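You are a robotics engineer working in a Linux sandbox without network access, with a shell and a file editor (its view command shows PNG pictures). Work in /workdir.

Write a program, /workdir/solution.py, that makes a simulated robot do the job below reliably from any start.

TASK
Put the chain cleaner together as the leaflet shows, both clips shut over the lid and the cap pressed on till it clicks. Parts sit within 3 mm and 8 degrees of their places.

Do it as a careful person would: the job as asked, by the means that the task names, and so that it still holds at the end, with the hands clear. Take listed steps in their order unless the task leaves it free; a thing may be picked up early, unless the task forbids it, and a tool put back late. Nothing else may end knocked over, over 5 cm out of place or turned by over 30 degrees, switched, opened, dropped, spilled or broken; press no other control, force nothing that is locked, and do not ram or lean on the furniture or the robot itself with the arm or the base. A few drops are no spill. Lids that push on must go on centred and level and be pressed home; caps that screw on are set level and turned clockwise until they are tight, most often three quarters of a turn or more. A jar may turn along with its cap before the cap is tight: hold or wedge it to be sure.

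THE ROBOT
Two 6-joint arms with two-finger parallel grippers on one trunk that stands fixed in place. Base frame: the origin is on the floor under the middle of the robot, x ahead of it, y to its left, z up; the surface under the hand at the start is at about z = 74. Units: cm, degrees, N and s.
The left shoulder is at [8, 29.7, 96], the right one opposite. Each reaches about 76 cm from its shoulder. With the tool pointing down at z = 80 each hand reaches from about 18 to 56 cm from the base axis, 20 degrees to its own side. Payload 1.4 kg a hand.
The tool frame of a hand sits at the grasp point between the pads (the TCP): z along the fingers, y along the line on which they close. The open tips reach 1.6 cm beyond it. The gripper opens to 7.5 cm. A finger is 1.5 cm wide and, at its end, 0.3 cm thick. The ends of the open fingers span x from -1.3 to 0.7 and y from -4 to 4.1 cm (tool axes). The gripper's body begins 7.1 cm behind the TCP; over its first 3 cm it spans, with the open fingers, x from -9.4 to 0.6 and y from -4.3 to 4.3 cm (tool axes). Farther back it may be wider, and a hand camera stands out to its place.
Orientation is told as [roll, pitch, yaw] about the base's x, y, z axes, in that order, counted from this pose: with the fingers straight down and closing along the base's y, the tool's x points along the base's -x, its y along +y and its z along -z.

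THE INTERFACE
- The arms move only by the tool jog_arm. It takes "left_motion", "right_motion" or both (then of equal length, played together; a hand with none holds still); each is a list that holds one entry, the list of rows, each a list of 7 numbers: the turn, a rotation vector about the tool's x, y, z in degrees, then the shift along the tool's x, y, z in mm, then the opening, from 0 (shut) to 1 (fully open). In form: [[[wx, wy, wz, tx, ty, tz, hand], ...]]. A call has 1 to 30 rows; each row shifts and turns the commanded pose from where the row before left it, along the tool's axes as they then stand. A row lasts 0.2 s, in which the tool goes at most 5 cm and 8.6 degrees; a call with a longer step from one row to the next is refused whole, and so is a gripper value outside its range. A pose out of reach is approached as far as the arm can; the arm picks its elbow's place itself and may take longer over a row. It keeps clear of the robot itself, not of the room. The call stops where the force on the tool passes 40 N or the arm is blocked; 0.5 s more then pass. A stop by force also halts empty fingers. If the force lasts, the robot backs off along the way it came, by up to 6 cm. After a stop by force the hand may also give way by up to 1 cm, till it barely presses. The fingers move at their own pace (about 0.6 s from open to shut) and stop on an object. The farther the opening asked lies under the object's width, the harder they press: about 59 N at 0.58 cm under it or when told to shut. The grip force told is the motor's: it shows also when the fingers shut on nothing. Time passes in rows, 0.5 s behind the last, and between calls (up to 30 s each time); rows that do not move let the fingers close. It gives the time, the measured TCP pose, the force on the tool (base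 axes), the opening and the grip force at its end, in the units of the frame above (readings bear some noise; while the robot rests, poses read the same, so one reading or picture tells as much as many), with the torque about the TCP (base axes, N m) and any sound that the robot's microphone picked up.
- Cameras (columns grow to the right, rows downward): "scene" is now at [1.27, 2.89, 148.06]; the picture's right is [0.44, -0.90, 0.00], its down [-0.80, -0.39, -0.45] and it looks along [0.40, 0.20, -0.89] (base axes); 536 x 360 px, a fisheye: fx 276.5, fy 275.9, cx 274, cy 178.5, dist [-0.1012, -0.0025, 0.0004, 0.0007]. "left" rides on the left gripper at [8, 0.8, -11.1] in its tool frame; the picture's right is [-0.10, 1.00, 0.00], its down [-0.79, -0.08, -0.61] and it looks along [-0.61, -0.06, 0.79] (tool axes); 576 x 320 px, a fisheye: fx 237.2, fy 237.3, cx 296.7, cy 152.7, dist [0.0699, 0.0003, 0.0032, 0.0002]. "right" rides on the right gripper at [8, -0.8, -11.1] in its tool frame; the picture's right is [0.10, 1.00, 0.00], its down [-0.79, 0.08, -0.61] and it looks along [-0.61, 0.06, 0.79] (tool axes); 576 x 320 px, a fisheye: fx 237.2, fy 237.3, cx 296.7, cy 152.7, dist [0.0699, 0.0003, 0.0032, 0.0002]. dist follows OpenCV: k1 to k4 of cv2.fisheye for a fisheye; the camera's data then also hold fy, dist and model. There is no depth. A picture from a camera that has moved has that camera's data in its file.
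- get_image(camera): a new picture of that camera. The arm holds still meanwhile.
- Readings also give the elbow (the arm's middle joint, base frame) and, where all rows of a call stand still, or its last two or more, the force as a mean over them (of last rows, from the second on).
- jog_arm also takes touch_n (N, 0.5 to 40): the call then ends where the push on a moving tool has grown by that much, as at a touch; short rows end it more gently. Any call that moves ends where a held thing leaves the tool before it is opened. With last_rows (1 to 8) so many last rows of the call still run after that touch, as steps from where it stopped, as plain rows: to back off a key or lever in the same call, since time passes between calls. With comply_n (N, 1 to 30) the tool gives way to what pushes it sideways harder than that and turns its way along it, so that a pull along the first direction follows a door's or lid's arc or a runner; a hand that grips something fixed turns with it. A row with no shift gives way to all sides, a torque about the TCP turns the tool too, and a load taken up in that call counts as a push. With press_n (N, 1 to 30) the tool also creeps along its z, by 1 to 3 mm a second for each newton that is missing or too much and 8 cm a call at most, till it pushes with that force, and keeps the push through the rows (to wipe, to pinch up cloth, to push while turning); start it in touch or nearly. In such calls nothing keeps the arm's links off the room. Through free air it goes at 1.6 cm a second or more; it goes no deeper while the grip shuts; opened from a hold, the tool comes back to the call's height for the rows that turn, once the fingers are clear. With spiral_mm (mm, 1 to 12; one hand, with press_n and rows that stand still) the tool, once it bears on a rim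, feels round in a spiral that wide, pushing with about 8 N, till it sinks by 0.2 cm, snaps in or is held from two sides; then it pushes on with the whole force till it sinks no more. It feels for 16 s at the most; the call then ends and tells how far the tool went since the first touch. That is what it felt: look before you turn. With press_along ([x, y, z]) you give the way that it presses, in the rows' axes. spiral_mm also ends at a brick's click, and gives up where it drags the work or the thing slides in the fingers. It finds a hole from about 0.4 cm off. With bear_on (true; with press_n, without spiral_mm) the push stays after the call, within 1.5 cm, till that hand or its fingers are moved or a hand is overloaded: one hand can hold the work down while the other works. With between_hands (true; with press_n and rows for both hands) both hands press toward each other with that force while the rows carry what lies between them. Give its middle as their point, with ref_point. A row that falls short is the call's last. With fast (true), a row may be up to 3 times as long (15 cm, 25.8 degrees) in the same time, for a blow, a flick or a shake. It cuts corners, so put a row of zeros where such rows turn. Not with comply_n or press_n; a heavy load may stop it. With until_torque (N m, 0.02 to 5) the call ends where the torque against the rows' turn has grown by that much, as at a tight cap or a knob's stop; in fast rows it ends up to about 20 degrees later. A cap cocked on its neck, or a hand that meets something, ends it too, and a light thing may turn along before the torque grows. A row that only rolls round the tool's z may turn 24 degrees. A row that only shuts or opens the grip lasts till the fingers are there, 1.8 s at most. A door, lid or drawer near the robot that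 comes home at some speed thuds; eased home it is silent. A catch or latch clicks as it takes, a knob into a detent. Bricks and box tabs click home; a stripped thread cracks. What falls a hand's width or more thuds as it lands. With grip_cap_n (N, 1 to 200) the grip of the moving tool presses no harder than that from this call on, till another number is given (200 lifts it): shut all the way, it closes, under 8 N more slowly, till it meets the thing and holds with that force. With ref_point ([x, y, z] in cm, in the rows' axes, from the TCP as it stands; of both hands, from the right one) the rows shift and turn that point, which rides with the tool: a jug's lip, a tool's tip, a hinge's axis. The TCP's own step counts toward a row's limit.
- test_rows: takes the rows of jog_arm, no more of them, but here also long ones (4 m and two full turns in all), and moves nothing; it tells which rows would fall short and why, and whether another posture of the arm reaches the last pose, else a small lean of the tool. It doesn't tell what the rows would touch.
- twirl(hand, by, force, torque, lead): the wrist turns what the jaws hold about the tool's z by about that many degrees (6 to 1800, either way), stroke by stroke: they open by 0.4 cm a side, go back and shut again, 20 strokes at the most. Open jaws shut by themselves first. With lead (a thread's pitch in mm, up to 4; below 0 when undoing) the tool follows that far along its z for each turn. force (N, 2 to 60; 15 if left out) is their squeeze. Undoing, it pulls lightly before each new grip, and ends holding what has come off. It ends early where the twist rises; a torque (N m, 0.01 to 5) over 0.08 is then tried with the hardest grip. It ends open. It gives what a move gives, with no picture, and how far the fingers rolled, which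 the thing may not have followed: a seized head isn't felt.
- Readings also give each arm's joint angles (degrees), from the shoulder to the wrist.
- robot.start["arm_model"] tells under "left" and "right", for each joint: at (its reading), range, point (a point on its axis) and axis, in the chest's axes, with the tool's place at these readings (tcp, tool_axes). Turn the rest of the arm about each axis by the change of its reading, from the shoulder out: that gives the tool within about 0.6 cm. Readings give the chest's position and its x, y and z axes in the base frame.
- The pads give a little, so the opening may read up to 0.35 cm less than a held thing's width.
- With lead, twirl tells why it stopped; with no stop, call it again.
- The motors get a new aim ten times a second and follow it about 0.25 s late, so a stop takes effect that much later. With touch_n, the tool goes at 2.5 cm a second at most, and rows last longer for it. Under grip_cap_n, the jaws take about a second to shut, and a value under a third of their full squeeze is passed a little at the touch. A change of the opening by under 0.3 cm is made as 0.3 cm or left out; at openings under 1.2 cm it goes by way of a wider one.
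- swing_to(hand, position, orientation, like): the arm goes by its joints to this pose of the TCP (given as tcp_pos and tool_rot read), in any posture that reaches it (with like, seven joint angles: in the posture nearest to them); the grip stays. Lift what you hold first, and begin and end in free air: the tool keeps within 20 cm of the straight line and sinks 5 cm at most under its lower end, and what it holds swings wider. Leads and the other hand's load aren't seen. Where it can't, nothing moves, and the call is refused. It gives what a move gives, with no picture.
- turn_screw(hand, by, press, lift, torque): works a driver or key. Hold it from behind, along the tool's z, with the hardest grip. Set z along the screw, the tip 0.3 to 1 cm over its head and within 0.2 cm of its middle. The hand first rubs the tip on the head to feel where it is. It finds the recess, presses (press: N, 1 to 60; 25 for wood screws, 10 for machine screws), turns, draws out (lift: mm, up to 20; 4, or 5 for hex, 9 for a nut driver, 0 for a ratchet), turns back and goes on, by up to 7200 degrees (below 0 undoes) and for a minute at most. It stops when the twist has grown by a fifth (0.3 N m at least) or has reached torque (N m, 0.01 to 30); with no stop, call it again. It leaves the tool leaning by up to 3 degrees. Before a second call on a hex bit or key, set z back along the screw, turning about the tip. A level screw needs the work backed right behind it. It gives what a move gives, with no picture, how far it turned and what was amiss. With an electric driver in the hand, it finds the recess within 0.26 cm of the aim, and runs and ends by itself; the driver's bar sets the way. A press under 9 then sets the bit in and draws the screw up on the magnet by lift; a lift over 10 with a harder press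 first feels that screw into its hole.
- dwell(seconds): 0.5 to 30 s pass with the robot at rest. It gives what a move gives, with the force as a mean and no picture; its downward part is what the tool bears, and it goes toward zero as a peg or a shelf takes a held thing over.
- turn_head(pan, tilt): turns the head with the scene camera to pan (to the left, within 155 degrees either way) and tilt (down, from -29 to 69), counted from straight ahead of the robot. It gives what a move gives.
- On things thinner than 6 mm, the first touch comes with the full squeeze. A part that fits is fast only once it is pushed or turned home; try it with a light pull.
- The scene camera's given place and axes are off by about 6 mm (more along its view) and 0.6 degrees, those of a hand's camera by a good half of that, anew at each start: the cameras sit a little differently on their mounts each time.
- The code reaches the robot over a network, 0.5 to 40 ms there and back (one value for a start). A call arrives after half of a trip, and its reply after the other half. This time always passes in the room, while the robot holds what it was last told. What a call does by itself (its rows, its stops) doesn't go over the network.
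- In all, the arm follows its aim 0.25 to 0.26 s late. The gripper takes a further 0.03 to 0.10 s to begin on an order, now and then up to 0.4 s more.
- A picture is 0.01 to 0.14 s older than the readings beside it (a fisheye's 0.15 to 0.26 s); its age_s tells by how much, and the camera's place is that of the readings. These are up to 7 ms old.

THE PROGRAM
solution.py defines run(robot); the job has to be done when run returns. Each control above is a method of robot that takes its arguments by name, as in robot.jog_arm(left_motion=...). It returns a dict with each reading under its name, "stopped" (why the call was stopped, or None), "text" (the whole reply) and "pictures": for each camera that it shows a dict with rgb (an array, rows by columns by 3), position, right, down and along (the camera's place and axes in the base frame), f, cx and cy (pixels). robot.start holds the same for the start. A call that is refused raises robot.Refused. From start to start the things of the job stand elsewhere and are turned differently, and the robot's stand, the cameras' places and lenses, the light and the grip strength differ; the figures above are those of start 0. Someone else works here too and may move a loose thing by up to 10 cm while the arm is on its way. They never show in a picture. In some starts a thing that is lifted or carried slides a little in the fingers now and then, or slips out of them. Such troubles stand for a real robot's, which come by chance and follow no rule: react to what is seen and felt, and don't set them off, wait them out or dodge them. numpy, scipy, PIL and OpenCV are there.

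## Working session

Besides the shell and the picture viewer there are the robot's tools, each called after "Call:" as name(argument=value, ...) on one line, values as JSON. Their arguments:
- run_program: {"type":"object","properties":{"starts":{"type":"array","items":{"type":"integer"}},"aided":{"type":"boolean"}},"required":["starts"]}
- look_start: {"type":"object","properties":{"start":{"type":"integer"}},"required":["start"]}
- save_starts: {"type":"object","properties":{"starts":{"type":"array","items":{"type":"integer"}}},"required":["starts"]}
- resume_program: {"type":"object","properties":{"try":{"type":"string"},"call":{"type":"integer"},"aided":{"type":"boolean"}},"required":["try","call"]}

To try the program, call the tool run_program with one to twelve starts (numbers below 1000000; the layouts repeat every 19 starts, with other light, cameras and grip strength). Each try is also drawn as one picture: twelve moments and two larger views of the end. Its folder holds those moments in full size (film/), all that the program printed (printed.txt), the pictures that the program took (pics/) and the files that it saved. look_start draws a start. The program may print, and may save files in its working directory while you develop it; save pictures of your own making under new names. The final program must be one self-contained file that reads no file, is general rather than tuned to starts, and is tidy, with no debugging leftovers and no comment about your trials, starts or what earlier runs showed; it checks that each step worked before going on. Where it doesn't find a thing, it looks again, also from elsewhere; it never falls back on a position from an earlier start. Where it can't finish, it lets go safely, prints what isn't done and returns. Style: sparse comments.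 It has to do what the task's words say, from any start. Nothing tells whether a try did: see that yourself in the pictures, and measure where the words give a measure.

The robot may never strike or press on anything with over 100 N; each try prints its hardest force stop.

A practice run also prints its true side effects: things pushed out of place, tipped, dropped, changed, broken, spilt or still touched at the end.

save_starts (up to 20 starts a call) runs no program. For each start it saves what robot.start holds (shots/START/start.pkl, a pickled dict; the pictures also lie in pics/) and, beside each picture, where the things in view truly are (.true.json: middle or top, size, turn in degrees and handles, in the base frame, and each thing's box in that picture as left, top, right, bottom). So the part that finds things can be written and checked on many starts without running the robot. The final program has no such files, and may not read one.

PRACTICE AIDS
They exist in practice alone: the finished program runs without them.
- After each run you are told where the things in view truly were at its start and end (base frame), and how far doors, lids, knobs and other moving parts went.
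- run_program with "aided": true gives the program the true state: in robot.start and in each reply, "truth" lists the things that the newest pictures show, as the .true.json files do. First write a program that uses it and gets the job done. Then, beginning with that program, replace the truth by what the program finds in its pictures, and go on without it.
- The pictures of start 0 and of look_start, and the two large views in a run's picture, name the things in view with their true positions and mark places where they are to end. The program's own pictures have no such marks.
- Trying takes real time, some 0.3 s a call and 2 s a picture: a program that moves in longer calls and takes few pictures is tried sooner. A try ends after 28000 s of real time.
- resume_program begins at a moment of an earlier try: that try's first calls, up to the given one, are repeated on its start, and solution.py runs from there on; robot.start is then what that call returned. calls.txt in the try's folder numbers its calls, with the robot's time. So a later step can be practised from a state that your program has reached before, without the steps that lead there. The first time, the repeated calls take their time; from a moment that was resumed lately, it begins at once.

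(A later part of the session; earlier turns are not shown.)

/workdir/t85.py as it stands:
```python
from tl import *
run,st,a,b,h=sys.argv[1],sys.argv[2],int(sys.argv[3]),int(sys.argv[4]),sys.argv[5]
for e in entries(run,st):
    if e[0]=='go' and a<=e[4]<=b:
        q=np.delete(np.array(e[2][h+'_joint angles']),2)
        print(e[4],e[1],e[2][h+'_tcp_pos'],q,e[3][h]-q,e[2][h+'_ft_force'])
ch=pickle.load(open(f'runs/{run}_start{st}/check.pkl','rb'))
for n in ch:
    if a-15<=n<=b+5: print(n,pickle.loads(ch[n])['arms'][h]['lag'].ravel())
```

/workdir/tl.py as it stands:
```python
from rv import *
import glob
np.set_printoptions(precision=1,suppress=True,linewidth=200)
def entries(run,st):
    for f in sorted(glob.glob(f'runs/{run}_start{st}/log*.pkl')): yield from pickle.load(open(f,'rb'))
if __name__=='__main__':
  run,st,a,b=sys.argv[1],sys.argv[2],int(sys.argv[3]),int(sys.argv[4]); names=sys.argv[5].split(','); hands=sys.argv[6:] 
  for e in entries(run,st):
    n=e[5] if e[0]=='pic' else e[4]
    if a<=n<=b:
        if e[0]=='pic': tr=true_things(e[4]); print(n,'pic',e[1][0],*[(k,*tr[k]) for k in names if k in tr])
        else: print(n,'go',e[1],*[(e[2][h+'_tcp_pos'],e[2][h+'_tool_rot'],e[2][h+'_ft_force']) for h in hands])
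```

```bash
cd /workdir && cat src/i_find.py
```

```text
# ---------------------------------------------------------------- finding things

CELLS = np.moveaxis(np.mgrid[10:90.0, -50:70.0], 0, 2)
CELLS = np.dstack([CELLS, np.full(CELLS.shape[:2], TABLE)])


def in_reach(p):
    return (p[..., 0] > 17) & (p[..., 0] < 84) & (p[..., 1] > -38) & (p[..., 1] < 58)


class Finder:
    """Searches pictures for the things, and maps what else stands on the table."""

    def __init__(self, world):
        self.world = world
        self.bare = np.zeros(CELLS.shape[:2], bool)
        self.seen, self.paper, self.paint = (self.bare.copy() for _ in range(3))
        self.eye, self.room, self.glimpses, self.views = None, None, [], []

    def covered(self, eye, bodies):
        rays = (CELLS - eye).reshape(-1, 3)
        hidden = sum(np.isfinite(solid.hit(apply(inv(T), eye), rays @ T[:3, :3])) for _, solid, T, _ in bodies)
        return ndimage.binary_dilation(hidden.reshape(self.bare.shape) > 0, np.ones((3, 3)), 2)

    def map(self, picture):
        camera = self.world.camera(picture)[0]
        uv = picture.project(apply(inv(camera), CELLS))
        free = picture.shows(uv, 6) & (unit(CELLS - camera[:3, 3])[..., 2] < -0.5)
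        free &= ~self.covered(camera[:3, 3], self.world.bodies())
        self.bare |= free & (sample(picture.likeness("table"), uv) > 0.5)
        self.paint |= free & (sample(picture.likeness("paint"), uv) > 0.5)
        if picture.camera == "scene":
            self.eye = camera[:3, 3]
            self.seen |= free
            self.paper |= free & (sample(picture.likeness("paper"), uv) > 0.5)
        self.build()

    def explain(self, name):
        self.seen &= ~self.covered(self.eye, [b for b in self.world.bodies() if b[0] == name])
        self.build()

    def block(self, points):
        """Marks the table under some points as taken."""
        near = np.linalg.norm(CELLS[:, :, None, :2] - points[::3, :2], axis=3).min(2) < 1.5
        self.seen, self.bare = self.seen | near, self.bare & ~near
        self.build()

    def past_front_edge(self):
        """The cells on the table or behind it. Before it the head camera sees the floor."""
        cells = np.argwhere(ndimage.binary_opening(self.bare))
        if len(cells) < 100:
            return np.ones_like(self.bare)
        outline = cv2.convexHull(np.int32(np.r_[cells, cells + 9 * (cells + CELLS[0, 0, :2] - self.eye[:2])][:, ::-1]))
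        return cv2.fillConvexPoly(np.zeros(self.bare.shape, np.uint8), outline, 1) > 0

    def build(self):
        """Large white patches are upright sheets, painted ones may be stands; the other clutter counts as low."""
        clutter = ndimage.binary_opening(self.seen & ~self.bare, np.ones((2, 2)))
        standing = clutter & self.past_front_edge()
        sheets = ndimage.label(ndimage.binary_closing(self.paper & ~self.bare, iterations=3) & standing)[0]
        large = np.bincount(sheets.ravel())[sheets] * (sheets > 0) > 130
        tall = ndimage.binary_dilation(ndimage.binary_fill_holes(large), iterations=3, mask=clutter)
        stands = ndimage.binary_dilation(ndimage.binary_opening(self.paint & standing, np.ones((2, 2))), iterations=2)
        self.room = [ndimage.distance_transform_edt(~m) - ndimage.distance_transform_edt(m) if m.any() else np.full(m.shape, 99)
                     for m in (clutter, stands, tall)]

    def clearance(self, p):
        """Distance of points from the clutter."""
        at = (p[:, :2] - CELLS[0, 0, :2])[:, ::-1]
        low, stands, tall = (sample(np.float32(room), at) for room in self.room)
        z = p[:, 2] - TABLE
        return np.min([np.maximum(low, z - 4.2), np.maximum(stands, z - 17), np.maximum(tall + 0.15 * z, z - 28)], 0)

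    def blind_spots(self):
        """Places all over the table, beginning with those where most is unexplained."""
        table = ndimage.binary_closing(self.bare, iterations=5) & in_reach(CELLS)
        doubt, spots = ndimage.gaussian_filter(np.float32(table & ~self.bare), 3) + 1e-3 * table, []
        while doubt.max() > 5e-4 and len(spots) < 10:
            spots.append(CELLS[np.unravel_index(doubt.argmax(), doubt.shape)])
            doubt[np.linalg.norm(CELLS - spots[-1], axis=2) < 14] = 0
        return spots

    def seeds(self, picture, camera, thing, rest, others):
        """Places on the table where a patch of the thing's colour lies."""
        solid = thing.solids[0][0]
        centre = apply(rest, solid.centre)
        uv = picture.pixels()[::2, ::2]
        spots = on_plane(camera, picture.ray(uv), TABLE + centre[2])
        usable = in_reach(spots) & picture.shows(uv)
        if picture.camera in HANDS:
            usable = usable * np.clip(2 - np.linalg.norm(spots - camera[:3, 3], axis=2) / 27, 0, 1)
        if not usable.any():
            return []
        size = min(solid.radius, 0.4 * solid.radius + 0.6) * picture.focal[0] / (camera[2, 3] - TABLE) / 1.3
        like = np.max([picture.likeness(s.colour) for s, _ in self.world.assembly(thing.name) if s.radius >= solid.radius], 0)
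        wood = picture.likeness("wood")
        response = cv2.GaussianBlur(like, (0, 0), 0.5 * size) * cv2.GaussianBlur(wood, (0, 0), 2 * size + 1)
        response = response[::2, ::2] * usable
        peaks = (response == ndimage.maximum_filter(response, 2 * int(0.6 * size + 1) + 1)) & (response > 0.05)
        spots = spots[peaks][np.argsort(-response[peaks])]
        for _, other, T, _ in others:
            spots = spots[~(other.hit(apply(inv(T), camera[:3, 3]), (spots - camera[:3, 3]) @ T[:3, :3]) < 1.1)]
        return spots[:6]

    def rate(self, picture, camera, thing, T, others, window):
        """Score of a pose on the table, and the pose slid to where it fits best."""
        mine = [(None, solid, T @ local, None) for solid, local in self.world.assembly(thing.name)]
        centre = apply(T, mine[0][1].centre)
        scale = picture.focal[0] / np.linalg.norm(centre - camera[:3, 3])
        score, offset, share = self.world.match(picture, camera, mine, others, window * scale, on_wood=True)
        moved = on_plane(camera, picture.ray(picture.project(apply(inv(camera), centre)) + offset), centre[2])
        return score * min(1.0, 0.3 + share), shift(*(moved - centre)) @ T

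    def settle(self, picture, camera, thing, T, others, period):
        """The best few turns and shifts of a pose on the table, with their scores."""
        def turned(T, angle, window):
            centre = apply(T, thing.solids[0][0].centre)
            return self.rate(picture, camera, thing, shift(*centre) @ turn(z=angle) @ shift(*-centre) @ T, others, window)

        tries = [turned(T, a, 0.4 + 0.5 * thing.solids[0][0].radius) for a in np.arange(0, max(min(period, 180), 1), 22.5)]
        scores = np.array([score for score, _ in tries])
        peaks = (scores >= np.maximum(np.roll(scores, 1), np.roll(scores, -1))) & (scores > max(0.2, 0.88 * scores.max()))
        out = []
        for i in np.flatnonzero(peaks)[:3]:
            for flip in (0, 180) if period == 360 else (0,):
                best = turned(tries[i][1], flip, 1.0)
                for angle in (10, 5, 2.5) if period else ():
                    best = max([best] + [turned(best[1], a, 0.5) for a in (-angle, angle)], key=lambda t: t[0])
                out.append(best)
        return out

    def search(self, picture, name):
        """Poses on the table at which the picture may show the thing, best first."""
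        thing, camera = self.world.things[name], self.world.camera(picture)[0]
        others = [b for b in self.world.bodies() if b[0] != name and self.world.root(b[0]) != name]
        solid, out = thing.solids[0][0], []
        for fallen, rest in enumerate(thing.rests):
            found, period = [], 180 if fallen else PERIOD.get(thing.kind, 180)
            for spot in self.seeds(picture, camera, thing, rest, others):
                if all(np.linalg.norm(spot - apply(T, solid.centre)) > 0.8 * solid.radius for _, T in found):
                    found += self.settle(picture, camera, thing, shift(*spot[:2], TABLE) @ rest, others, period)
            out += found
        return sorted(out, key=lambda t: -t[0])

    def lean(self, thing):
        """The pose near its last place, at any height and slant, that covers most of its colours in the latest views."""
        layers, (x, y, _) = [], thing.last
        for picture, camera in self.views[-5:]:
            uv = picture.pixels()[::2, ::2]
            for (solid, _), weight in zip(thing.solids, (1, 5)):
                gain = weight * (picture.likeness(solid.colour)[::2, ::2] - 0.45) * picture.shows(uv)
                layers.append((picture, inv(camera), solid.points[::len(solid.points) // 60 + 1], np.float32(gain)))

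        def judge(choice):
            T, score = shift(*choice[:3]) @ turn(z=choice[5]) @ turn(y=choice[4]) @ turn(x=choice[3]), 0
            for picture, view, points, gain in layers:
                outline = cv2.convexHull(np.int32(8 * picture.project(apply(view @ T, points))))
                score += np.vdot(cv2.fillConvexPoly(np.zeros_like(gain), outline, 1, shift=4), gain)
            return score, T, choice

        random = np.random.default_rng(len(self.views))
        low, high = np.array([(x - 14, y - 14, TABLE, -110, -40, -30), (x + 14, y + 14, TABLE + 7, 250, 40, 210)])
        found = [judge(random.uniform(low, high)) for _ in range(1500)]
        for size in np.geomspace(0.1, 0.006, 20):
            found = sorted(found, key=lambda t: -t[0])[:20]
            found += [judge(np.clip(random.normal(choice, size * (high - low)), low, high)) for _, _, choice in found * 10]
        return max(found, key=lambda t: t[0])[1]

    def identify_leaning(self, picture, name):
        """Takes a dropped thing into the world if it has come to rest on others."""
        world, thing = self.world, self.world.things[name]
        self.views.append((picture, world.camera(picture)[0]))
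        if len(self.views) > 2:
            world.put(name, None, self.lean(thing), spread(0.4, 0.4, 0.4, 5, 3, 3))
            x, P, share = world.fit(picture, [name], False, world.fit(picture, [name])[0])
            T, (score, _, shown) = world.frame(name, x)[0], world.overlay(picture, name, x)
            say("      leaning", T[:3, 3], round(yaw_of(T)), round(tilt_of(T)), share[name], score, shown)  #D
            if T[2, 3] > PROPPED and shown > 0.6 and (share[name] or 0) + score > 1.5:
                world.accept(x, P)
            else:
                thing.T = None
                self.glimpses += [(name, T[:3, 3])] * bool(score > 0.6)

    def identify(self, picture, name):
        """Takes the thing into the world if a hand's picture shows it beyond doubt."""
        world, thing = self.world, self.world.things[name]
        before, fits = (world.x.copy(), world.P.copy(), thing.parent, thing.T), []
        found = self.search(picture, name)[:4 * len(thing.rests)]
        for score, T in found:
            reverse = PERIOD.get(thing.kind) == 360 and T[:3, 0] @ found[0][1][:3, 0] < -0.9
            if (found[0][0] if reverse else score) > 0.42 and np.linalg.norm(T[:3, 3] - picture.given[:3, 3]) < 46:
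                world.put(name, None, T, np.zeros(6))
                world.loosen(name, spread(2, 2, 0.01, 0.1, 0.1, 6), pose(T[:3, :3].T))
                if name == "paddle":
                    world.turn_blades(picture)
                x, P, share = world.fit(picture, [name], slide=False)
                others = [b for b in world.bodies(x) if b[0] != name and world.root(b[0]) != name]
                quality = (share[name] or 0) + self.rate(picture, world.camera(picture, x)[0], thing, world.frame(name, x)[0], others, 0)[0]
                say("      identify", name, T[:2, 3], round(yaw_of(T)), round(score, 2), round(quality, 2), "" if T[2, 2] > 0.9 else T[2, :3])  #D
                fits.append((quality, T, x, P))
                world.things["paddle"].shape(MODELS["paddle"])
        world.x, world.P, thing.parent, thing.T = before
        if not fits:
            return False
        quality, T, x, P = max(fits, key=lambda fit: fit[0])
        rivals = [fit[0] for fit in fits if PERIOD.get(thing.kind) == 360 and fit[1][:3, 0] @ T[:3, 0] < 0]
        least = 1.15 if name == "paddle" and T[2, 2] > 0.9 else 1.2 if name == "tub" else 1.3
        expected = thing.last is not None and np.linalg.norm(T[:2, 3] - thing.last[:2]) < 14
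        least -= min(0.4, 0.08 + 0.12 * thing.sought) if expected else min(0.24, 0.08 * thing.sought)
        too_far = np.linalg.norm(T[:3, 3] - picture.given[:3, 3]) - 24 - 1.7 * thing.solids[0][0].radius
        if quality < max([least + 0.1 * np.clip(too_far, 0, 3.2)] + [rival + 0.08 for rival in rivals]):
            self.glimpses += [(name, T[:3, 3])] * bool(quality > least)
            return False
        thing.parent, thing.T = None, T
        world.accept(x, P)
        self.explain(name)
        return True
```

```bash
cd /workdir && sed -n 1,260p src/m_job.py
```

```text
# ---------------------------------------------------------------- the job

class Seat:
    """A part's place, how far above it the part meets a rim, and the play that it has there."""

    def __init__(self, place, entry, play, turns, top, base="tub", tip=(0, 0, 0), span=(0, 0), floor=0.0, ceiling=np.inf,
                 dip=0.45, sunk=0.17, above=((0.2, 0, 0.5),), lead=(0, 0), sight=(0, 1, 0), limits=(0.27, 6)):
        self.place, self.entry, self.play, self.base = shift(*place), entry, np.array(play), base
        self.tolerance = spread(*0.75 * self.play, 0.12, *turns)
        self.tip = shift(*tip)  # the point that goes in first
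        self.ends = np.array([(*span, 0)]) * [[1], [-1]]  # from there to both ends that must sink in
        self.floor, self.ceiling = floor, ceiling  # the fingertips end between these heights
        self.top = top  # where to press on the part
        self.above = above  # the way down to the opening
        self.lead = np.array([*lead, 0])  # where to aim first
        self.dip, self.sunk, self.sight, self.limits = dip, sunk, sight, limits

    def chance(self, errors, soft):
        x, y, yaw = np.abs(np.moveaxis(errors, -1, 0))
        return sigmoid((self.play[0] - x) / soft) * sigmoid((self.play[1] - y - yaw * self.ends[0, 0]) / soft)


def wheel_seat(x):
    return Seat((x, 0, 4.1), 0.97, (0.12, 0.05), (1.2, 8, 1.5), (0, 0, 1.6), span=(0, 1.5), floor=4.9, sunk=0.31, limits=(0.3, 10))


SEATS = {
    "magnet": Seat((*CUP, 0.35), 1.05, (0.055, 0.055), (2, 2, 10), (0, 0, 2.2), ceiling=1.95,
                   above=((0, -0.6, 2), (0, -0.5, 0.6), (0.2, 0, 0.5)), limits=(0.5, 14)),
    "sponge": Seat((6.11, 0, 0.35), 3.25, (0.11, 0.12), (1.2, 1.2, 1.5), (0, 0, 5.35), floor=5.25,
                   above=((-0.25, 0, 1.8), (-0.25, 0, 0.5))),
    "brush 1": wheel_seat(NOTCHES[0]),
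    "paddle": wheel_seat(NOTCHES[1]),
    "brush 2": wheel_seat(NOTCHES[2]),
    "handle": Seat((SLOT - 0.04, -6.72, 0.2), 2.42, (0.05, 0.06), (1.5, 1.5, 2), (0, 2.3, 2.1), tip=(0, 4.3, 0), dip=0.3,
                   above=((0, -0.6, 1.5), (0, -0.6, 0.6), (0.2, -0.05, 0.5)), lead=(0.04, 0.05), sight=(-0.75, 0.65, 0), limits=(0.3, 6)),
    "lid": Seat((0, 0, 4.25), 0.55, (0.2, 0.1), (1.2, 0.7, 0.7), (-1.5, 0, 2.8), span=(7.5, 0),
                above=((3.5, 0, 1.5), (-0.6, 0.2, 1.5, 6, 18, 1.2), (-0.6, 0.2, 0.5, 6, 18, 1.2)), limits=(0.3, 3)),
    "cap": Seat((0, 0, 3.05), 0.62, (0.055, 0.055), (1.5, 1.5, 15), (0, 0, 1.26), base="lid", dip=0.35, limits=(0.35, 8)),
}
HEEL = shift(-7.5, 2.2)  # the corner of the lid that goes on first
CLIP_STROKE = ((65, 45), (50, 38), (35, 28), (22, 15), (12, 0))  # the clip's angle and the hand's lean
HEAD_VIEWS = ((35, 55), (-18, 55), (10, 55))
GAP = 0.25
SLIM = 1.5


class Job(Hands):
    def __init__(self, robot):
        super().__init__(robot)
        self.site, self.done = None, []

    def unknown(self):
        return [name for name, thing in self.things.items() if thing.T is None]

    def scan(self, views=HEAD_VIEWS):
        """Maps the table with the head camera. Gives, for each missing thing, places where it may be."""
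        hints = []
        for hand in HANDS:
            self.park(hand)
        for pan, tilt in views:
            self.rig.turn_head(pan, tilt)
            picture = self.rig.look("scene")
            self.finder.map(picture)
            for name in self.unknown():
                hints += [(score, name, T[:3, 3]) for score, T in self.finder.search(picture, name) if score > 0.3]
        return [hint[1:] for hint in sorted(hints, key=lambda h: (h[1] != "tub", -h[0]))]

    def lid_dropped(self, near):
        lid = self.things["lid"]
        return lid.T is None and lid.last is not None and np.linalg.norm((lid.last - near)[:2]) < 15

    def inspect(self, point):
        """Looks at a place from near by, and takes in whatever missing thing shows there."""
        views, point = [], point + (0, 0, 4 * self.lid_dropped(point))
        for hand in HANDS:
            busy = [self.planner.claim(other(hand))] if self.held(other(hand)) else []
            cost, q = self.planner.view(hand, point[None], lambda d: 1.5 * (1 + d[2]), keep_clear=busy)
            views.append((cost + 4 * bool(self.held(hand)), q, hand))
        _, q, hand = min(views, key=lambda v: v[0])
        if q is None:
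            return
        self.travel(hand, q, None if self.held(hand) else OPEN)
        self.see(hand, *[name for name, thing in self.things.items() if thing.T is not None and thing.parent is None])
        if self.lid_dropped(point):
            self.finder.identify_leaning(self.picture, "lid")
        for name in self.unknown():
            self.finder.identify(self.picture, name)
        self.finder.map(self.picture)

    def search(self, *wanted):
        """Looks till the wanted things are known: where they were, where the head camera hints, then everywhere."""
        def visit(places):
            looked, glimpses = [], self.finder.glimpses
            while (glimpses or places) and set(wanted) & set(self.unknown()):
                name, point = (glimpses or places).pop(0)
                if name in self.unknown() and all(np.linalg.norm(point - p) > 5 for p in looked):
                    looked.append(point)
                    self.inspect(np.r_[point[:2], TABLE + 1.5])

        around = [(0, 0, 0)] + [apply(turn(z=a), np.array([7, 0, 0])) for a in self.planner.random.uniform(0, 120) + np.arange(0, 360, 120)]
        visit([(name, self.things[name].last + step) for name in wanted if self.things[name].last is not None for step in around])
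        for thorough in (False, True):
            missing = [name for name in wanted if name in self.unknown()]
            if missing:
                visit([hint for hint in self.scan() if hint[0] in missing])
            if missing and thorough:
                spots = self.finder.blind_spots()
                visit([(name, point) for point in spots for name in missing])

    def prepare(self):
        for hand in HANDS:
            self.rig.follow(hand, self.rig.joint_path(hand, [PARK]), OPEN)
            if hand not in self.world.calibrated:
                self.rig.look(hand)
        for name, point in self.scan():
            if name in self.unknown() and name == "tub":
                self.inspect(point)
        self.search(*KINDS)

    def seek(self, *names):
        """Looks for some things, and for whatever else has gone from its place, so that nothing is set on it."""
        lost = [n for n in self.unknown() if n in names or self.things[n].last is not None and not self.things[n].sought]
        self.search(*lost)
        for name in lost:
            self.things[name].sought += 1

    def need(self, name):
        self.seek(name)
        if name in self.unknown():
            raise Failed(f"the {name} was not found")

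    def move(self, name, aside=False):
        """Carries a thing to a better place. Where it is hemmed in, its neighbour is set aside instead."""
        _, pick, goal = self.planner.transfer(name, self.goals(name)[aside:], name != "tub")
        if pick is None:
            if self.things[name].parent is None:
                self.planner.stubborn[name] += 1
                neighbours = self.planner.near(apply(self.world.pose(name), self.world.cloud(name)), 2.5, name)
                if neighbours and not aside and self.planner.stubborn[name] % 2 and not self.things[name].leans():
                    self.move(neighbours[0], aside=True)
                self.lose(name)
            raise Failed(f"the {name} is out of reach")
        say("  move", name, pick.hand, round(pick.cost, 1), goal[:2, 3], round(yaw_of(goal)))  #D
        self.take(name, pick)
        self.put_down(pick.hand, name, goal)

    def misplaced(self, coming=None):
        """Chooses the site for the work, where the left hand works well and the right one can watch.
        Gives the things to be moved for it."""
        self.need("tub")
        tub, site = self.world.pose("tub"), self.planner.work_pose()
        patience = np.inf if "handle" in self.done else 6 if self.done else 3
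        if self.things["tub"].parent is None and self.planner.site_cost(tub) < self.planner.site_cost(site) + patience:
            self.site = tub
            return [name for name in self.planner.in_the_way(tub) if name != coming and self.planner.stubborn[name] < 2]
        self.site = site
        return self.planner.in_the_way(site) + ["tub"]

    def goals(self, name):
        return [(0, self.site)] * (name == "tub") + self.planner.spots(name, self.site)

    def set_up_tub(self, coming):
        for _ in range(8):
            names = self.misplaced(coming)
            if not names:
                return
            self.move(names[0])
        raise Failed("the tub could not be set up")

    def turn_over(self):
        """Rights the lid when it lies on its back. Lightly held, it swivels between the pads."""
        picks = sorted((p for hand in HANDS for p in self.planner.picks("lid", hand, False, 3)), key=lambda p: p.cost)
        for pick in picks:
            way = self.planner.somersault(pick, self.goals("lid"))
            if way:
                say("  TURN OVER", pick.hand, round(pick.cost, 1), round(tilt_of(pick.grip)), way[-1][:3, 3])  #D
                self.take("lid", pick)
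                self.rig.grip(pick.hand, 0, 8)
                self.travel(pick.hand, shift(z=2.5) @ way[0])
                self.rig.look(pick.hand)  #D
                self.rig.line(pick.hand, way, free=False)
                self.rig.look(pick.hand)  #D
                self.let_go(pick.hand, "lid", 0.75)
                self.world.put("lid", None, way[-1] @ inv(grasp(OVERTURNED_GRIP[0], 0.4, 0, 0)), NUDGED)
                self.lift(pick.hand, 4)
                return self.lose("lid")
        raise Failed("the lid lies on its back")

    def fetch(self, name):
        for hop in range(4):
            self.need(name)
            if name == "lid" and self.world.pose(name)[2, 2] < -0.5:
                self.turn_over()
                continue
            picks = self.planner.picks(name, "left", True)
            if picks and picks[0].cost < 2.5 + 2 * hop:
                return self.take(name, picks[0])
            self.move(name)
        raise Failed(f"the {name} could not be taken")

    def holding(self, name, x, y, z, pitch=0, roll=0, yaw=0):
        """The left hand's pose that has the part so far from its mouth. The lid may lean on its heel."""
        lean = HEEL @ turn(z=yaw) @ turn(y=-pitch) @ turn(x=-roll) @ inv(HEEL)
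        return self.mouth(name) @ shift(x, y, z) @ lean @ inv(self.things[name].T @ SEATS[name].tip)

    def watch(self, name):
        """Sets the right hand's camera to see a part's place from the front, out of the left hand's way."""
        seat, planner, width = SEATS[name], self.planner, self.rig.arms["left"].width + 1
        poses = [self.holding(name, *at) for at in ((0, 0, 0), (0, 0, -seat.entry), (0, 0, 3.5), *seat.above)]
        joints = [q for q in (self.rig.solve("left", T) for T in poses) if q is not None] + [self.rig.joints("left")]
        claims, palm = [planner.claim("left", q, width) for q in joints], [(None, MODELS["palm"][0], poses[0], None)]
        length = 1 + seat.ends[0, 0]
        points = apply(self.mouth(name), box(-length, length, -0.3 * length, 0.3 * length, -2, 2))
        front, own = self.world.pose("tub")[:3, :3] @ seat.sight, unit(points.mean(0) - apply(poses[0], np.array(LENS)))
        for extra in (0, 1.5, 3.5):
            _, q = planner.view("right", points, lambda d: 4 * (d @ own) ** 2 + (1 - d @ front), SLIM,
                                [(centres, radii + extra) for centres, radii in claims], palm, aside=38)
            if q is not None:
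                self.travel("right", q, SLIM)
                if self.rig.hindrance("left", joints, width) != "arm":
                    return self.unsettle_arm("right")
        raise Failed("the right hand finds no place to watch from")

    def check_work(self, name, hands=HANDS):
        """Updates the part and the tub, and makes sure that both are there."""
        work, there = [name, "tub"] + ["lid"] * (name == "cap"), []
        for hand in hands:
            covered = name == "lid" and np.linalg.norm(self.offset(name)[0][:2]) < 2
            there.append(self.check_grip(hand, *work[:1 if covered else None]) if self.held(hand) == name else self.see(hand, *work))
        if all(not seen.get("tub") and not seen.get("lid") for seen in there):
            if not self.finder.identify(self.picture, "tub"):
                self.lose("tub")
            raise Moved("the tub is not where it was")
        return [seen[name] for seen in there]

    def mouth(self, name):
        seat = SEATS[name]
        return self.world.pose(seat.base) @ shift(z=seat.entry) @ seat.place @ seat.tip

    def offset(self, name):
        """The part's error from its mouth in x, y and yaw, and the height of its higher end."""
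        T = inv(self.mouth(name)) @ self.world.pose(name) @ SEATS[name].tip
        return np.r_[T[:2, 3], np.radians(yaw_of(T))], apply(T, SEATS[name].ends)[:, 2].max()

    def approach(self, name):
        above = SEATS[name].above
        for points in (above[:1], above[1:]):
            if points:
                self.check_work(name)
                self.rig.line("left", [self.holding(name, *point) for point in points])

    def start_afresh(self, name):
        """Goes back up, and doubts what the pictures have told so far."""
        way = [(0, 0, 1.5), SEATS[name].above[0]] if name == "lid" else SEATS[name].above[::-1]
        self.rig.line("left", [self.holding(name, *point) for point in way])
        for moved in (name, "tub"):
            self.unsettle(moved)
```

```bash
cd /workdir && cat seg.sh; ./seg.sh 050 12 'TURN OVER' 3 40 170 | head -70
```

```text
#!/bin/bash
# seg.sh RUN START 'failure text' before after : log around the first such line
grep -v "stops so far\|identify\|checkpoint\|  view\|  route" runs/$1_start$2/log.txt | grep -m1 -B$4 -A$5 "$3" | cut -c1-${6:-150}
      [206] l tub 0.58 magnet 0.72 paddle 0.77 brush 2 0.00 handle 0.92 cap 0.80 err [-0.8 -0.6 -0. ] -0.5
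      [208] l tub 0.71 magnet 0.79 brush 1 0.72 paddle 0.59 brush 2 0.00 cap 0.89 err [-1.2 -0.7 -0. ] -0.4
      leaning [34.4  3.3 77.2] -10 11 0.7914893617021277 0.8193906796719961 0.7830459770114943
  TURN OVER right 2.2 20 [ 26.5 -12.7  75.8]
      [220] r lid 0.65 tub 0.83 brush 1 0.77 brush 2 0.00 err [-0.8 -5.1 -2.5] 0.3
    LOST brush 2
      [222] r lid 0.76 tub 0.79 brush 1 0.77 err [-0.4 -3.3 -0.9] 0.1
   [226] jog_arm None right hand out of reach, approached as far as the arm can: row 3 (row 3: the arm would meet the robot's body; short by 1.8 cm and 1.0 degrees)
  FAILED the right arm stopped: out of reach
STEP fetch ('lid',) 1
      [242] l tub 0.96 magnet 0.80 brush 1 0.76 paddle 0.65 handle 0.97 lid 0.83 err [-0.6 -1.5 -0. ] -0.3
  TURN OVER right 2.1 20 [33.5  4.1 75.8]
      [254] r lid 0.95 tub 0.65 brush 1 0.84 err [-1.4 -1.9  0.4] -0.0
      [256] r lid 0.95 tub 0.68 brush 1 0.80 err [-1.4 -1.9  0.5] 0.0
   [257] jog_arm None right hand out of reach, approached as far as the arm can: row 1 (row 1: the arm would meet the robot's body; short by 0.5 cm and 0.0 degrees)
  FAILED the right arm stopped: out of reach
Traceback (most recent call last):
  File "solution.py", line 2523, in run
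    job.attempt(job.fetch, "lid", tries=2); say("FETCHED",tr().get("lid"))
    ~~~~~~~~~~~^^^^^^^^^^^^^^^^^^^^^^^^^^^
  File "solution.py", line 2399, in attempt
    return step(*arguments)
  File "solution.py", line 2056, in fetch
    self.turn_over()
    ~~~~~~~~~~~~~~^^
  File "solution.py", line 2040, in turn_over
    self.take("lid", pick)
    ~~~~~~~~~^^^^^^^^^^^^^
  File "solution.py", line 1794, in take
    rig.line(hand, [goal()])
    ~~~~~~~~^^^^^^^^^^^^^^^^
  File "solution.py", line 969, in line
    self.follow(hand, self.straight(hand, [self.world.pose(hand)] + goals, step), **options)
    ~~~~~~~~~~~^^^^^^^^^^^^^^^^^^^^^^^^^^^^^^^^^^^^^^^^^^^^^^^^^^^^^^^^^^^^^^^^^^^^^^^^^^^^^
  File "solution.py", line 944, in follow
    self.send(hand, aims + [aim] * 3 + [np.where(moved, command(at, arm.lag_at(at).mean(0)), aim)], opening, 1, **options)
    ~~~~~~~~~^^^^^^^^^^^^^^^^^^^^^^^^^^^^^^^^^^^^^^^^^^^^^^^^^^^^^^^^^^^^^^^^^^^^^^^^^^^^^^^^^^^^^^^^^^^^^^^^^^^^^^^^^^^^^
  File "solution.py", line 901, in send
    raise Stopped(f"the {hand} arm stopped: {self.reply['stopped'] or 'out of reach'}")
<run_path>.Stopped: the right arm stopped: out of reach

cpu 79 wall 398 calls 257
```

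```bash
cd /workdir && sed -n 1,260p src/j_plan.py
```

```text
# ---------------------------------------------------------------- planning

AROUND = range(0, 360, 15)
# Ways to grip: point in the thing, how far the tips go past it, width, turns of the tool, cost.
# The first one, with its first turn, is the grip for fitting the part.
WHEEL_GRIPS = [((0, 0, 1.25), 0.4, 1.8, (0,), 0), ((0, 0, 0.1), 0.6, 3.3, (90, 270), 1)]
GRIPS = {
    "tub": [((-2.7, 0, 4.2), 0.6, 4.4, (0, 180), 0), ((3.6, 0, 4.3), 0.6, 4.4, (0, 180), 1.5)],
    "magnet": [((0, 0, 1.75), 0.45, 1.6, (270,), 0)],
    "sponge": [((0, 0, 4.85), 0.45, 3.6, (0,), 0), ((0, 0, 4.2), 0.6, 2.0, (90,), 0.3),
               ((0, 0, 4.9), 0.65, 4.0, range(10, 175, 5), 2)],
    "brush": WHEEL_GRIPS,
    "paddle": WHEEL_GRIPS,
    "handle": [((0, 0.3, 1.1), 0.7, 2.1, (270, 90), 0)],
    "lid": [((-1.5, 0, 2.25), 0.5, 4.4, (0,), 0), ((0, 0, 3.4), 0.4, 1.3, AROUND[:12], 1.5)],
    "cap": [((0, 0, 0.75), 0.45, 2.1, (0,), 0)],
}
FITTING_TILTS = {"magnet": (-8, 0), "handle": (-3, 5), "sponge": (0, 15), "lid": (0, 12), "cap": (0, 15)}
TILTS = (0, 15, 30, 40, 46, 50, 56, 60, 64, -15)
RAISING_TILTS = (-38, -44, -50)
OVERTURNED_GRIP, OVERTURNED_TILTS = ((6.3, 0, 0.55), 0.8, 4.96, (0,), 0), (-130, -140, -150, -160)
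END_OVER_END = {"sponge": shift(z=5.37) @ turn(x=180)}
APART = 3.0
WRISTS = np.array([(8.7, y, z) for y in (-17.3, 17.3) for z in (16, 24)])  # over the tub, while the hand leans for a clip
LENS = (8.4, 0, -12)
BALLS = np.array([[*LENS, 2.4], [3.5, 0, -12, 2.2], [-4.4, 0, -9.5, 5.2], [-4.4, 0, -15, 4.2]])
FINGER_BALLS = np.array([[0, 0.2, 0.9, 0.9], [-0.9, 0.4, -1, 1.6], [-1.2, 1.1, -4.3, 2.2], [-4, 0.9, -3.8, 2.0], [-8, 1.2, -5.2, 2.1]])


def grasp(point, depth, yaw, tilt):
    return shift(*point) @ turn(z=yaw) @ turn(y=-tilt) @ pose(DOWN) @ shift(z=depth - 1.6)


def symmetries(kind, lying):
    turns = [turn(z=a) for a in {0: AROUND, 180: (0, 180), 360: (0,)}[PERIOD.get(kind, 180)]]
    if kind in REST:
        return [S @ turn(y=-a) for S in turns for a in TILTS]
    return turns + [END_OVER_END[kind] @ S for S in turns if lying]


def other(hand):
    return HANDS[hand == "left"]


def home(q):
    return np.r_[min(q[0], 50), PARK[1:5], q[5]]


class Pick:
    def __init__(self, cost, hand, symmetry, grip, width):
        self.cost, self.hand, self.symmetry, self.grip, self.width = cost, hand, symmetry, grip, width
        self.opening = min(OPEN, width + 1.7)


class Planner:
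    def __init__(self, rig, finder):
        self.rig, self.world, self.finder = rig, rig.world, finder
        self.random = np.random.default_rng(0)
        self.stubborn = Counter()  # how often no way was found to move a thing
        self.fingers = [MODELS[name][0].cloud for name in ("finger+", "finger-")]

    def obstacles(self, *without):
        return [b for b in self.world.bodies() if b[0] not in HANDS + without and self.world.root(b[0]) not in without]

    @staticmethod
    def distance(p, obstacles):
        d = np.full(len(p), 9.0)
        for _, solid, T, _ in obstacles:
            near = np.linalg.norm(p - apply(T, solid.centre), axis=1) < solid.radius + 7
            if near.any():
                d[near] = np.minimum(d[near], solid.distance(apply(inv(T), p[near])))
        return d

    def balls(self, hand, q, width):
        """The arm and hand as spheres: centres and radii."""
        _, joints, T = self.rig.arms[hand].kin.chain(q)
        own = np.concatenate([BALLS] + [(FINGER_BALLS + (0, width / 2, 0, 0)) * (1, s, 1, 1) for s in (-1, 1)])
        links = np.concatenate([np.linspace(a, b, 6)[1:] for a, b in zip(joints[1:5], joints[2:])])
        return apply(self.world.base(hand)[0], np.r_[apply(T, own[:, :3]), links]), np.r_[own[:, 3], np.full(len(links), 4.2)]

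    def claim(self, hand, q=None, width=None):
        """The spheres where the robot reckons them, with the room that it keeps around its links."""
        arm = self.rig.arms[hand]
        read = arm.q if q is None else q - self.world.joint_error(hand, q, np.zeros(6))
        centres, radii = self.balls(hand, read, arm.width if width is None else width)
        return apply(inv(self.world.base(hand)[0]), centres), radii + (np.arange(len(radii)) >= 14)

    @staticmethod
    def apart(a, b):
        return (np.linalg.norm(a[0][:, None] - b[0], axis=2) - a[1][:, None] - b[1]).min()

    def near_body(self, hand, q):
        centres, radii = self.balls(hand, q, OPEN)
        return q[2] > 142 or q[0] > 70 or (centres[:14, 0] - radii[:14]).min() < 17

    def strain(self, hand, T, margin=2.0):
        """Joint angles for a pose and a cost that grows toward the joints' limits, or None."""
        q = self.rig.solve(hand, T, margin)
        if q is None:
            return None
        kin = self.rig.arms[hand].kin
        room = np.r_[np.minimum(q - kin.low, kin.high - q), q[2] - 25, 150 - q[2], 75 - q[0]].clip(0)
        return q, np.exp(-room / 8).sum() + (abs(q[4] - 90) / 70) ** 2 + (q[5] / 170) ** 2

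    def hand_cost(self, hand, T, opening, obstacles, near_body=np.inf, margin=0.3):
        """Cost of bringing the hand down to a pose; infinite where it would not fit."""
        found = self.strain(hand, T)
        if found is None or self.rig.solve(hand, shift(z=4) @ T) is None:
            return np.inf
        tips = np.concatenate([apply(T @ shift(y=s * opening / 2), cloud) for s, cloud in zip((1, -1), self.fingers)])
        centres, radii = (np.delete(v, np.s_[4:14], 0) for v in self.balls(hand, found[0], opening))
        fine = min(self.distance(tips + (0, 0, up), obstacles).min() for up in (0, 2))
        coarse = (np.minimum(self.distance(centres, obstacles), centres[:, 2] - TABLE) - radii).min()
        clutter = min(self.finder.clearance(tips).min(), (self.finder.clearance(centres) - radii).min())
        if fine < margin or coarse < 0.2 or tips[:, 2].min() < TABLE + 0.1 or clutter < -3:
            return np.inf
        return (found[1] + (tilt_of(T) / 45) ** 2 + 1.5 * max(0, 1.2 - fine) + max(0, 1.5 - coarse)
                + 1.2 * max(0, 1.5 - clutter) + (near_body if self.near_body(hand, found[0]) else 0))

    def permitted(self, hand, T, opening):
        ends = [self.rig.solve(hand, shift(z=up) @ T, -2) for up in (4, -0.3)]
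        if ends[0] is None or ends[1] is None:
            return False
        path = self.rig.joint_path(hand, [home(ends[0])] + ends)
        return not any(self.near_body(hand, q) for q in ends) or self.rig.hindrance(hand, path, opening) in (None, "arm")

    def picks(self, name, hand, fitting, count=1, at=None):
        """Ways to take a thing, best first."""
        thing = self.world.things[name]
        at, obstacles, out = self.world.pose(name) if at is None else at, self.obstacles(name), []
        rolls, lying = thing.kind in REST, thing.kind in END_OVER_END and at[2, 2] < 0.5
        grips = [OVERTURNED_GRIP] if name == "lid" and at[2, 2] < 0 else GRIPS[thing.kind][:1 if fitting else None]
        for i, (point, depth, width, yaws, cost) in enumerate(grips):
            tilts = FITTING_TILTS.get(thing.kind, (0,)) if fitting or (rolls and i == 0) else RAISING_TILTS if lying else TILTS
            tilts = OVERTURNED_TILTS if OVERTURNED_GRIP in grips else tilts
            for symmetry in [np.eye(4)] if rolls and i else symmetries(thing.kind, lying):
                for yaw in yaws[:1 if fitting else None]:
                    for k, tilt in enumerate(tilts):
                        T = at @ symmetry @ grasp(point, depth, yaw, tilt)
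                        if thing.parent is None and abs(T[2, 1]) > 0.2 and not thing.leans():
                            continue
                        low = apply(T, np.array([[0.55, 0, 1.6], [-0.55, 0, 1.6]]))[:, 2].min()
                        T = shift(z=max(0, TABLE + 0.28 - low)) @ T
                        pick = Pick(cost + 0.4 * k * fitting, hand, symmetry, inv(at @ symmetry) @ T, width)
                        pick.cost += self.hand_cost(hand, T, pick.opening, obstacles, np.inf if fitting else 1.5, 0.0 if thing.parent else 0.3)
                        out.append(pick)
        out = sorted((p for p in out if p.cost < np.inf), key=lambda p: p.cost)[:40]
        return list(islice((p for p in out if self.permitted(hand, at @ p.symmetry @ p.grip, p.opening)), count))

    def work_zone(self, tub):
        """Points on the table that the tub, its handle and the fingers around them need."""
        zone = np.r_[np.mgrid[-8:9:2, -5:6:2].reshape(2, -1).T, np.mgrid[-6:-1:2, -12:-5:2].reshape(2, -1).T, [[6, -7], [8, -7]]]
        return apply(tub, np.c_[zone, np.full(len(zone), 0.8)])

    def near(self, points, gap, but):
        """The loose things within a gap of some points, the nearest first."""
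        gaps = {name: self.distance(points, [b for b in self.obstacles() if self.world.root(b[0]) == name]).min()
                for name, thing in self.world.things.items() if name != but and thing.T is not None and thing.parent is None}
        return [name for name in sorted(gaps, key=gaps.get) if gaps[name] < gap]

    def in_the_way(self, tub):
        return self.near(self.work_zone(tub), 1.6, "tub")

    def work_cost(self, tub):
        """How awkward it is to fit the parts with the tub in this pose."""
        offset = tub[:2, 3] - self.rig.arms["left"].kin.foot
        radius, azimuth = np.linalg.norm(offset), np.degrees(np.arctan2(offset[1], offset[0]))
        room = self.finder.clearance(np.r_[self.work_zone(tub), apply(tub, box(9, 11, -2, 2, 6.5, 6.5))]).min()
        wrist_room = self.finder.clearance(apply(tub, WRISTS)).min()
        return (((radius - 31) / 6) ** 2 + ((azimuth + 24) / 16) ** 2 + (wrap(yaw_of(tub) - azimuth) / 12) ** 2
                + 4 * max(0, 2 - room) + 0.8 * max(0, 5.5 - wrist_room) + 3 * max(0, 35.5 - tub[0, 3]))

    def site_cost(self, tub):
        return self.work_cost(tub) + sum(1.5 + 3 * self.stubborn[name] for name in self.in_the_way(tub))

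    def work_pose(self):
        foot = self.rig.arms["left"].kin.foot
        poses = [shift(*foot, TABLE) @ turn(z=a) @ shift(x=r) for a in range(-44, 5, 4) for r in np.arange(27, 40, 1.5)]
        return min(sorted(poses, key=self.work_cost)[:60], key=self.site_cost)

    def spots(self, name, site):
        """Free places on the table near the left arm, best first: cost and pose.
        They lie off the site for the work, and for the tub on the way to it."""
        thing, obstacles, out = self.world.things[name], self.obstacles(name), []
        zone, cloud = self.work_zone(site), self.world.cloud(name)[::3]
        foot = self.rig.arms["left"].kin.foot
        for x, y in np.mgrid[24:66:2.5, -19:54:2.5].reshape(2, -1).T:
            radius = np.linalg.norm((x, y) - foot)
            for yaw in range(0, min(PERIOD.get(thing.kind, 180), 360) or 1, 30) if 24 < radius < 56 else ():
                T = thing.on_table(x, y, yaw)
                p = apply(T, cloud)
                room, cost = self.finder.clearance(p * (1, 1, 0)).min() - 1, ((radius - 36) / 11) ** 2
                if name == "tub":
                    cost += 4.5 + abs(wrap(yaw - yaw_of(site))) / 60 + np.linalg.norm((x, y) - site[:2, 3]) / 15
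                else:
                    room = min(room, np.linalg.norm(p[:, None, :2] - zone[:, :2], axis=2).min() - 0.5)
                if room > 1.5:
                    room = min(room, self.distance(p, obstacles).min())
                if room > 1.5:
                    out.append((cost + 0.5 * max(0, 4.5 - room), T))
        return sorted(out, key=lambda t: t[0])

    def transfer(self, name, goals, then_fit):
        """The best way to carry a thing to one of the goals: a pick, and the pose in which it is put down."""
        thing, obstacles = self.world.things[name], self.obstacles(name)
        picks = sorted((p for hand in HANDS for p in self.picks(name, hand, False, 8)), key=lambda p: p.cost)
        turns = np.arange(0, 360, PERIOD.get(thing.kind, 180) or 30)
        best = (np.inf, None, None)
        for cost, goal in goals:
            if not picks or cost + picks[0].cost > best[0]:
                break
            ways = []
            for pick in picks:
                for T in (goal @ turn(z=a) @ (pick.symmetry if thing.kind in REST else np.eye(4)) for a in turns):
                    found = self.strain(pick.hand, T @ pick.grip)
                    if found is not None:
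                        ways.append((pick.cost + found[1], pick, T))
            for _, pick, T in sorted(ways, key=lambda w: w[0])[:3]:
                total = cost + pick.cost + 0.7 * self.hand_cost(pick.hand, T @ pick.grip, pick.opening, obstacles)
                if total < best[0] and then_fit:
                    total += min([p.cost for p in self.picks(name, "left", True, at=goal)] + [8])
                if total < best[0]:
                    best = total, pick, T
        return best

    def set_down(self, name, goals):
        """The best of the goals for a thing as it is held. If it has swung too far, it is laid down askew."""
        thing, obstacles = self.world.things[name], self.obstacles(name)
        turns = np.arange(0, 360, PERIOD.get(thing.kind, 180) or 30)
        for grip in (thing.T, thing.gripped):
            ways, askew = [], inv(grip) @ thing.T
            rise = shift(z=-apply(thing.rests[0] @ askew, thing.cloud())[:, 2].min())
            for cost, goal in goals:
                for T in (rise @ goal @ turn(z=a) @ askew for a in turns):
                    found = self.strain(thing.parent, T @ inv(thing.T))
                    ways += [] if found is None else [(cost + found[1], cost, T)]
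            ways = [(cost + self.hand_cost(thing.parent, T @ inv(thing.T), thing.width + 1.5, obstacles), T)
                    for _, cost, T in sorted(ways, key=lambda w: w[0])[:60]]
            cost, T = min(ways, key=lambda w: w[0], default=(np.inf, None))
            if cost < np.inf:
                return T
        raise Failed(f"there is no place for the {name}")

    def somersault(self, pick, goals):
        """The hand's way for standing the overturned lid on its far end and laying it down upright."""
        (point, depth, *_), obstacles = OVERTURNED_GRIP, self.obstacles("lid")
        tilt, foot, corners = 180 - tilt_of(pick.grip), shift(-7.8), MODELS["lid"][0].corners
        way = []
        for t in np.linspace(1, 0, 9):
            T = foot @ turn(y=(55 - tilt) * t) @ inv(foot)
            way.append(shift(z=0.1 - 0.6 * t - apply(T, corners)[:, 2].min()) @ T @ grasp(point, 0.4 + 0.4 * t, 0, -tilt * t))
        for goal in (goal @ turn(z=a) for _, goal in goals for a in (0, 180)):
            if all(self.hand_cost(pick.hand, goal @ T, pick.opening, obstacles) < 4 for T in way):
                return [goal @ T for T in way]

    def rooms(self, centres, radii, obstacles):
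        """How far some spheres are from the things, from the clutter and from the table."""
        return ([self.distance(centres, obstacles), self.finder.clearance(centres), centres[:, 2] - TABLE] - radii).min(1)
```

```bash
cd /workdir && export OMP_NUM_THREADS=1 OPENBLAS_NUM_THREADS=1; python t85.py 050 12 219 227 right | cut -c1-200; python t85.py 050 12 253 258 right | cut -c1-200; grep -h "robot's body" runs/0[34]*/log.txt | wc -l; grep -l "robot's body" runs/0[345]*/log.txt
```

```text
219 jog_arm [27.68, 6.14, 81.62] [ 61.4  45.8  77.4  59.  109.6  68.3] [-0.3 -0.4  0.2  0.  -0.1 -0.1] [-0.1, -0.2, -0.4]
221 jog_arm [27.78, 5.08, 79.62] [ 60.4  45.9  82.2  54.1 108.9  66.9] [ 0.  -0.5  0.2  0.   0.   0.3] [1.1, 4.5, 0.8]
223 jog_arm [27.81, 5.04, 79.61] [ 59.9  44.4  84.7  51.6 107.9  67. ] [ 0.  -0.6  0.1  0.3  0.1  0.2] [0.9, 0.1, -0.2]
224 jog_arm [27.72, 4.94, 79.83] [ 59.7  42.4  87.6  49.  107.5  66.7] [ 0.  -0.2 -0.4  0.4 -0.   0.3] [0.0, -2.1, -1.4]
225 jog_arm [27.62, 4.86, 79.8] [ 59.8  41.2  89.8  46.8 107.5  66.7] [-0.1 -0.2 -0.4  0.3 -0.   0.3] [0.2, 1.4, -1.0]
226 jog_arm [27.68, 4.75, 78.58] [ 59.7  41.3  92.8  42.4 107.5  66.7] [ 0.  -0.4  1.5 -2.4 -0.1 -0.1] [1.3, 4.6, 0.9]
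227 swing_to [27.68, 4.74, 78.52] [ 59.7  41.3  93.   42.1 107.5  66.5] [-0.  -0.  -0.2  0.3  0.   0.2] [1.6, 4.8, 0.3]
226 [-0.5 -1.8 -0.9 -1.  -0.9 -0.6  0.5  1.1  0.8  1.1  0.9  0.8]
228 [-0.5 -1.7 -1.  -1.  -0.9 -0.6  0.5  1.1  0.8  1.3  0.9  0.8]
253 jog_arm [27.5, 5.16, 82.25] [ 59.9  35.5  93.4  44.6 106.9  66.4] [-0.1 -0.2  0.1 -0.  -0.   0.1] [-0.8, -1.7, -1.0]
255 jog_arm [27.51, 4.91, 80.01] [ 59.4  35.5  99.3  36.4 106.1  66.5] [-0.1 -0.1  0.1 -0.1 -0.  -0. ] [-0.9, -1.9, -0.7]
257 jog_arm [27.54, 4.94, 79.9] [ 59.4  35.6  99.4  36.  106.1  66.5] [-0.1  1.9  1.2 -3.1 -0.  -0. ] [-0.2, 0.0, 4.2]
257 [-0.4 -1.6 -1.  -1.1 -0.9 -0.7  0.4  1.1  0.8  1.2  0.9  0.8]
2
runs/037_start29/log.txt
runs/050_start12/log.txt
```

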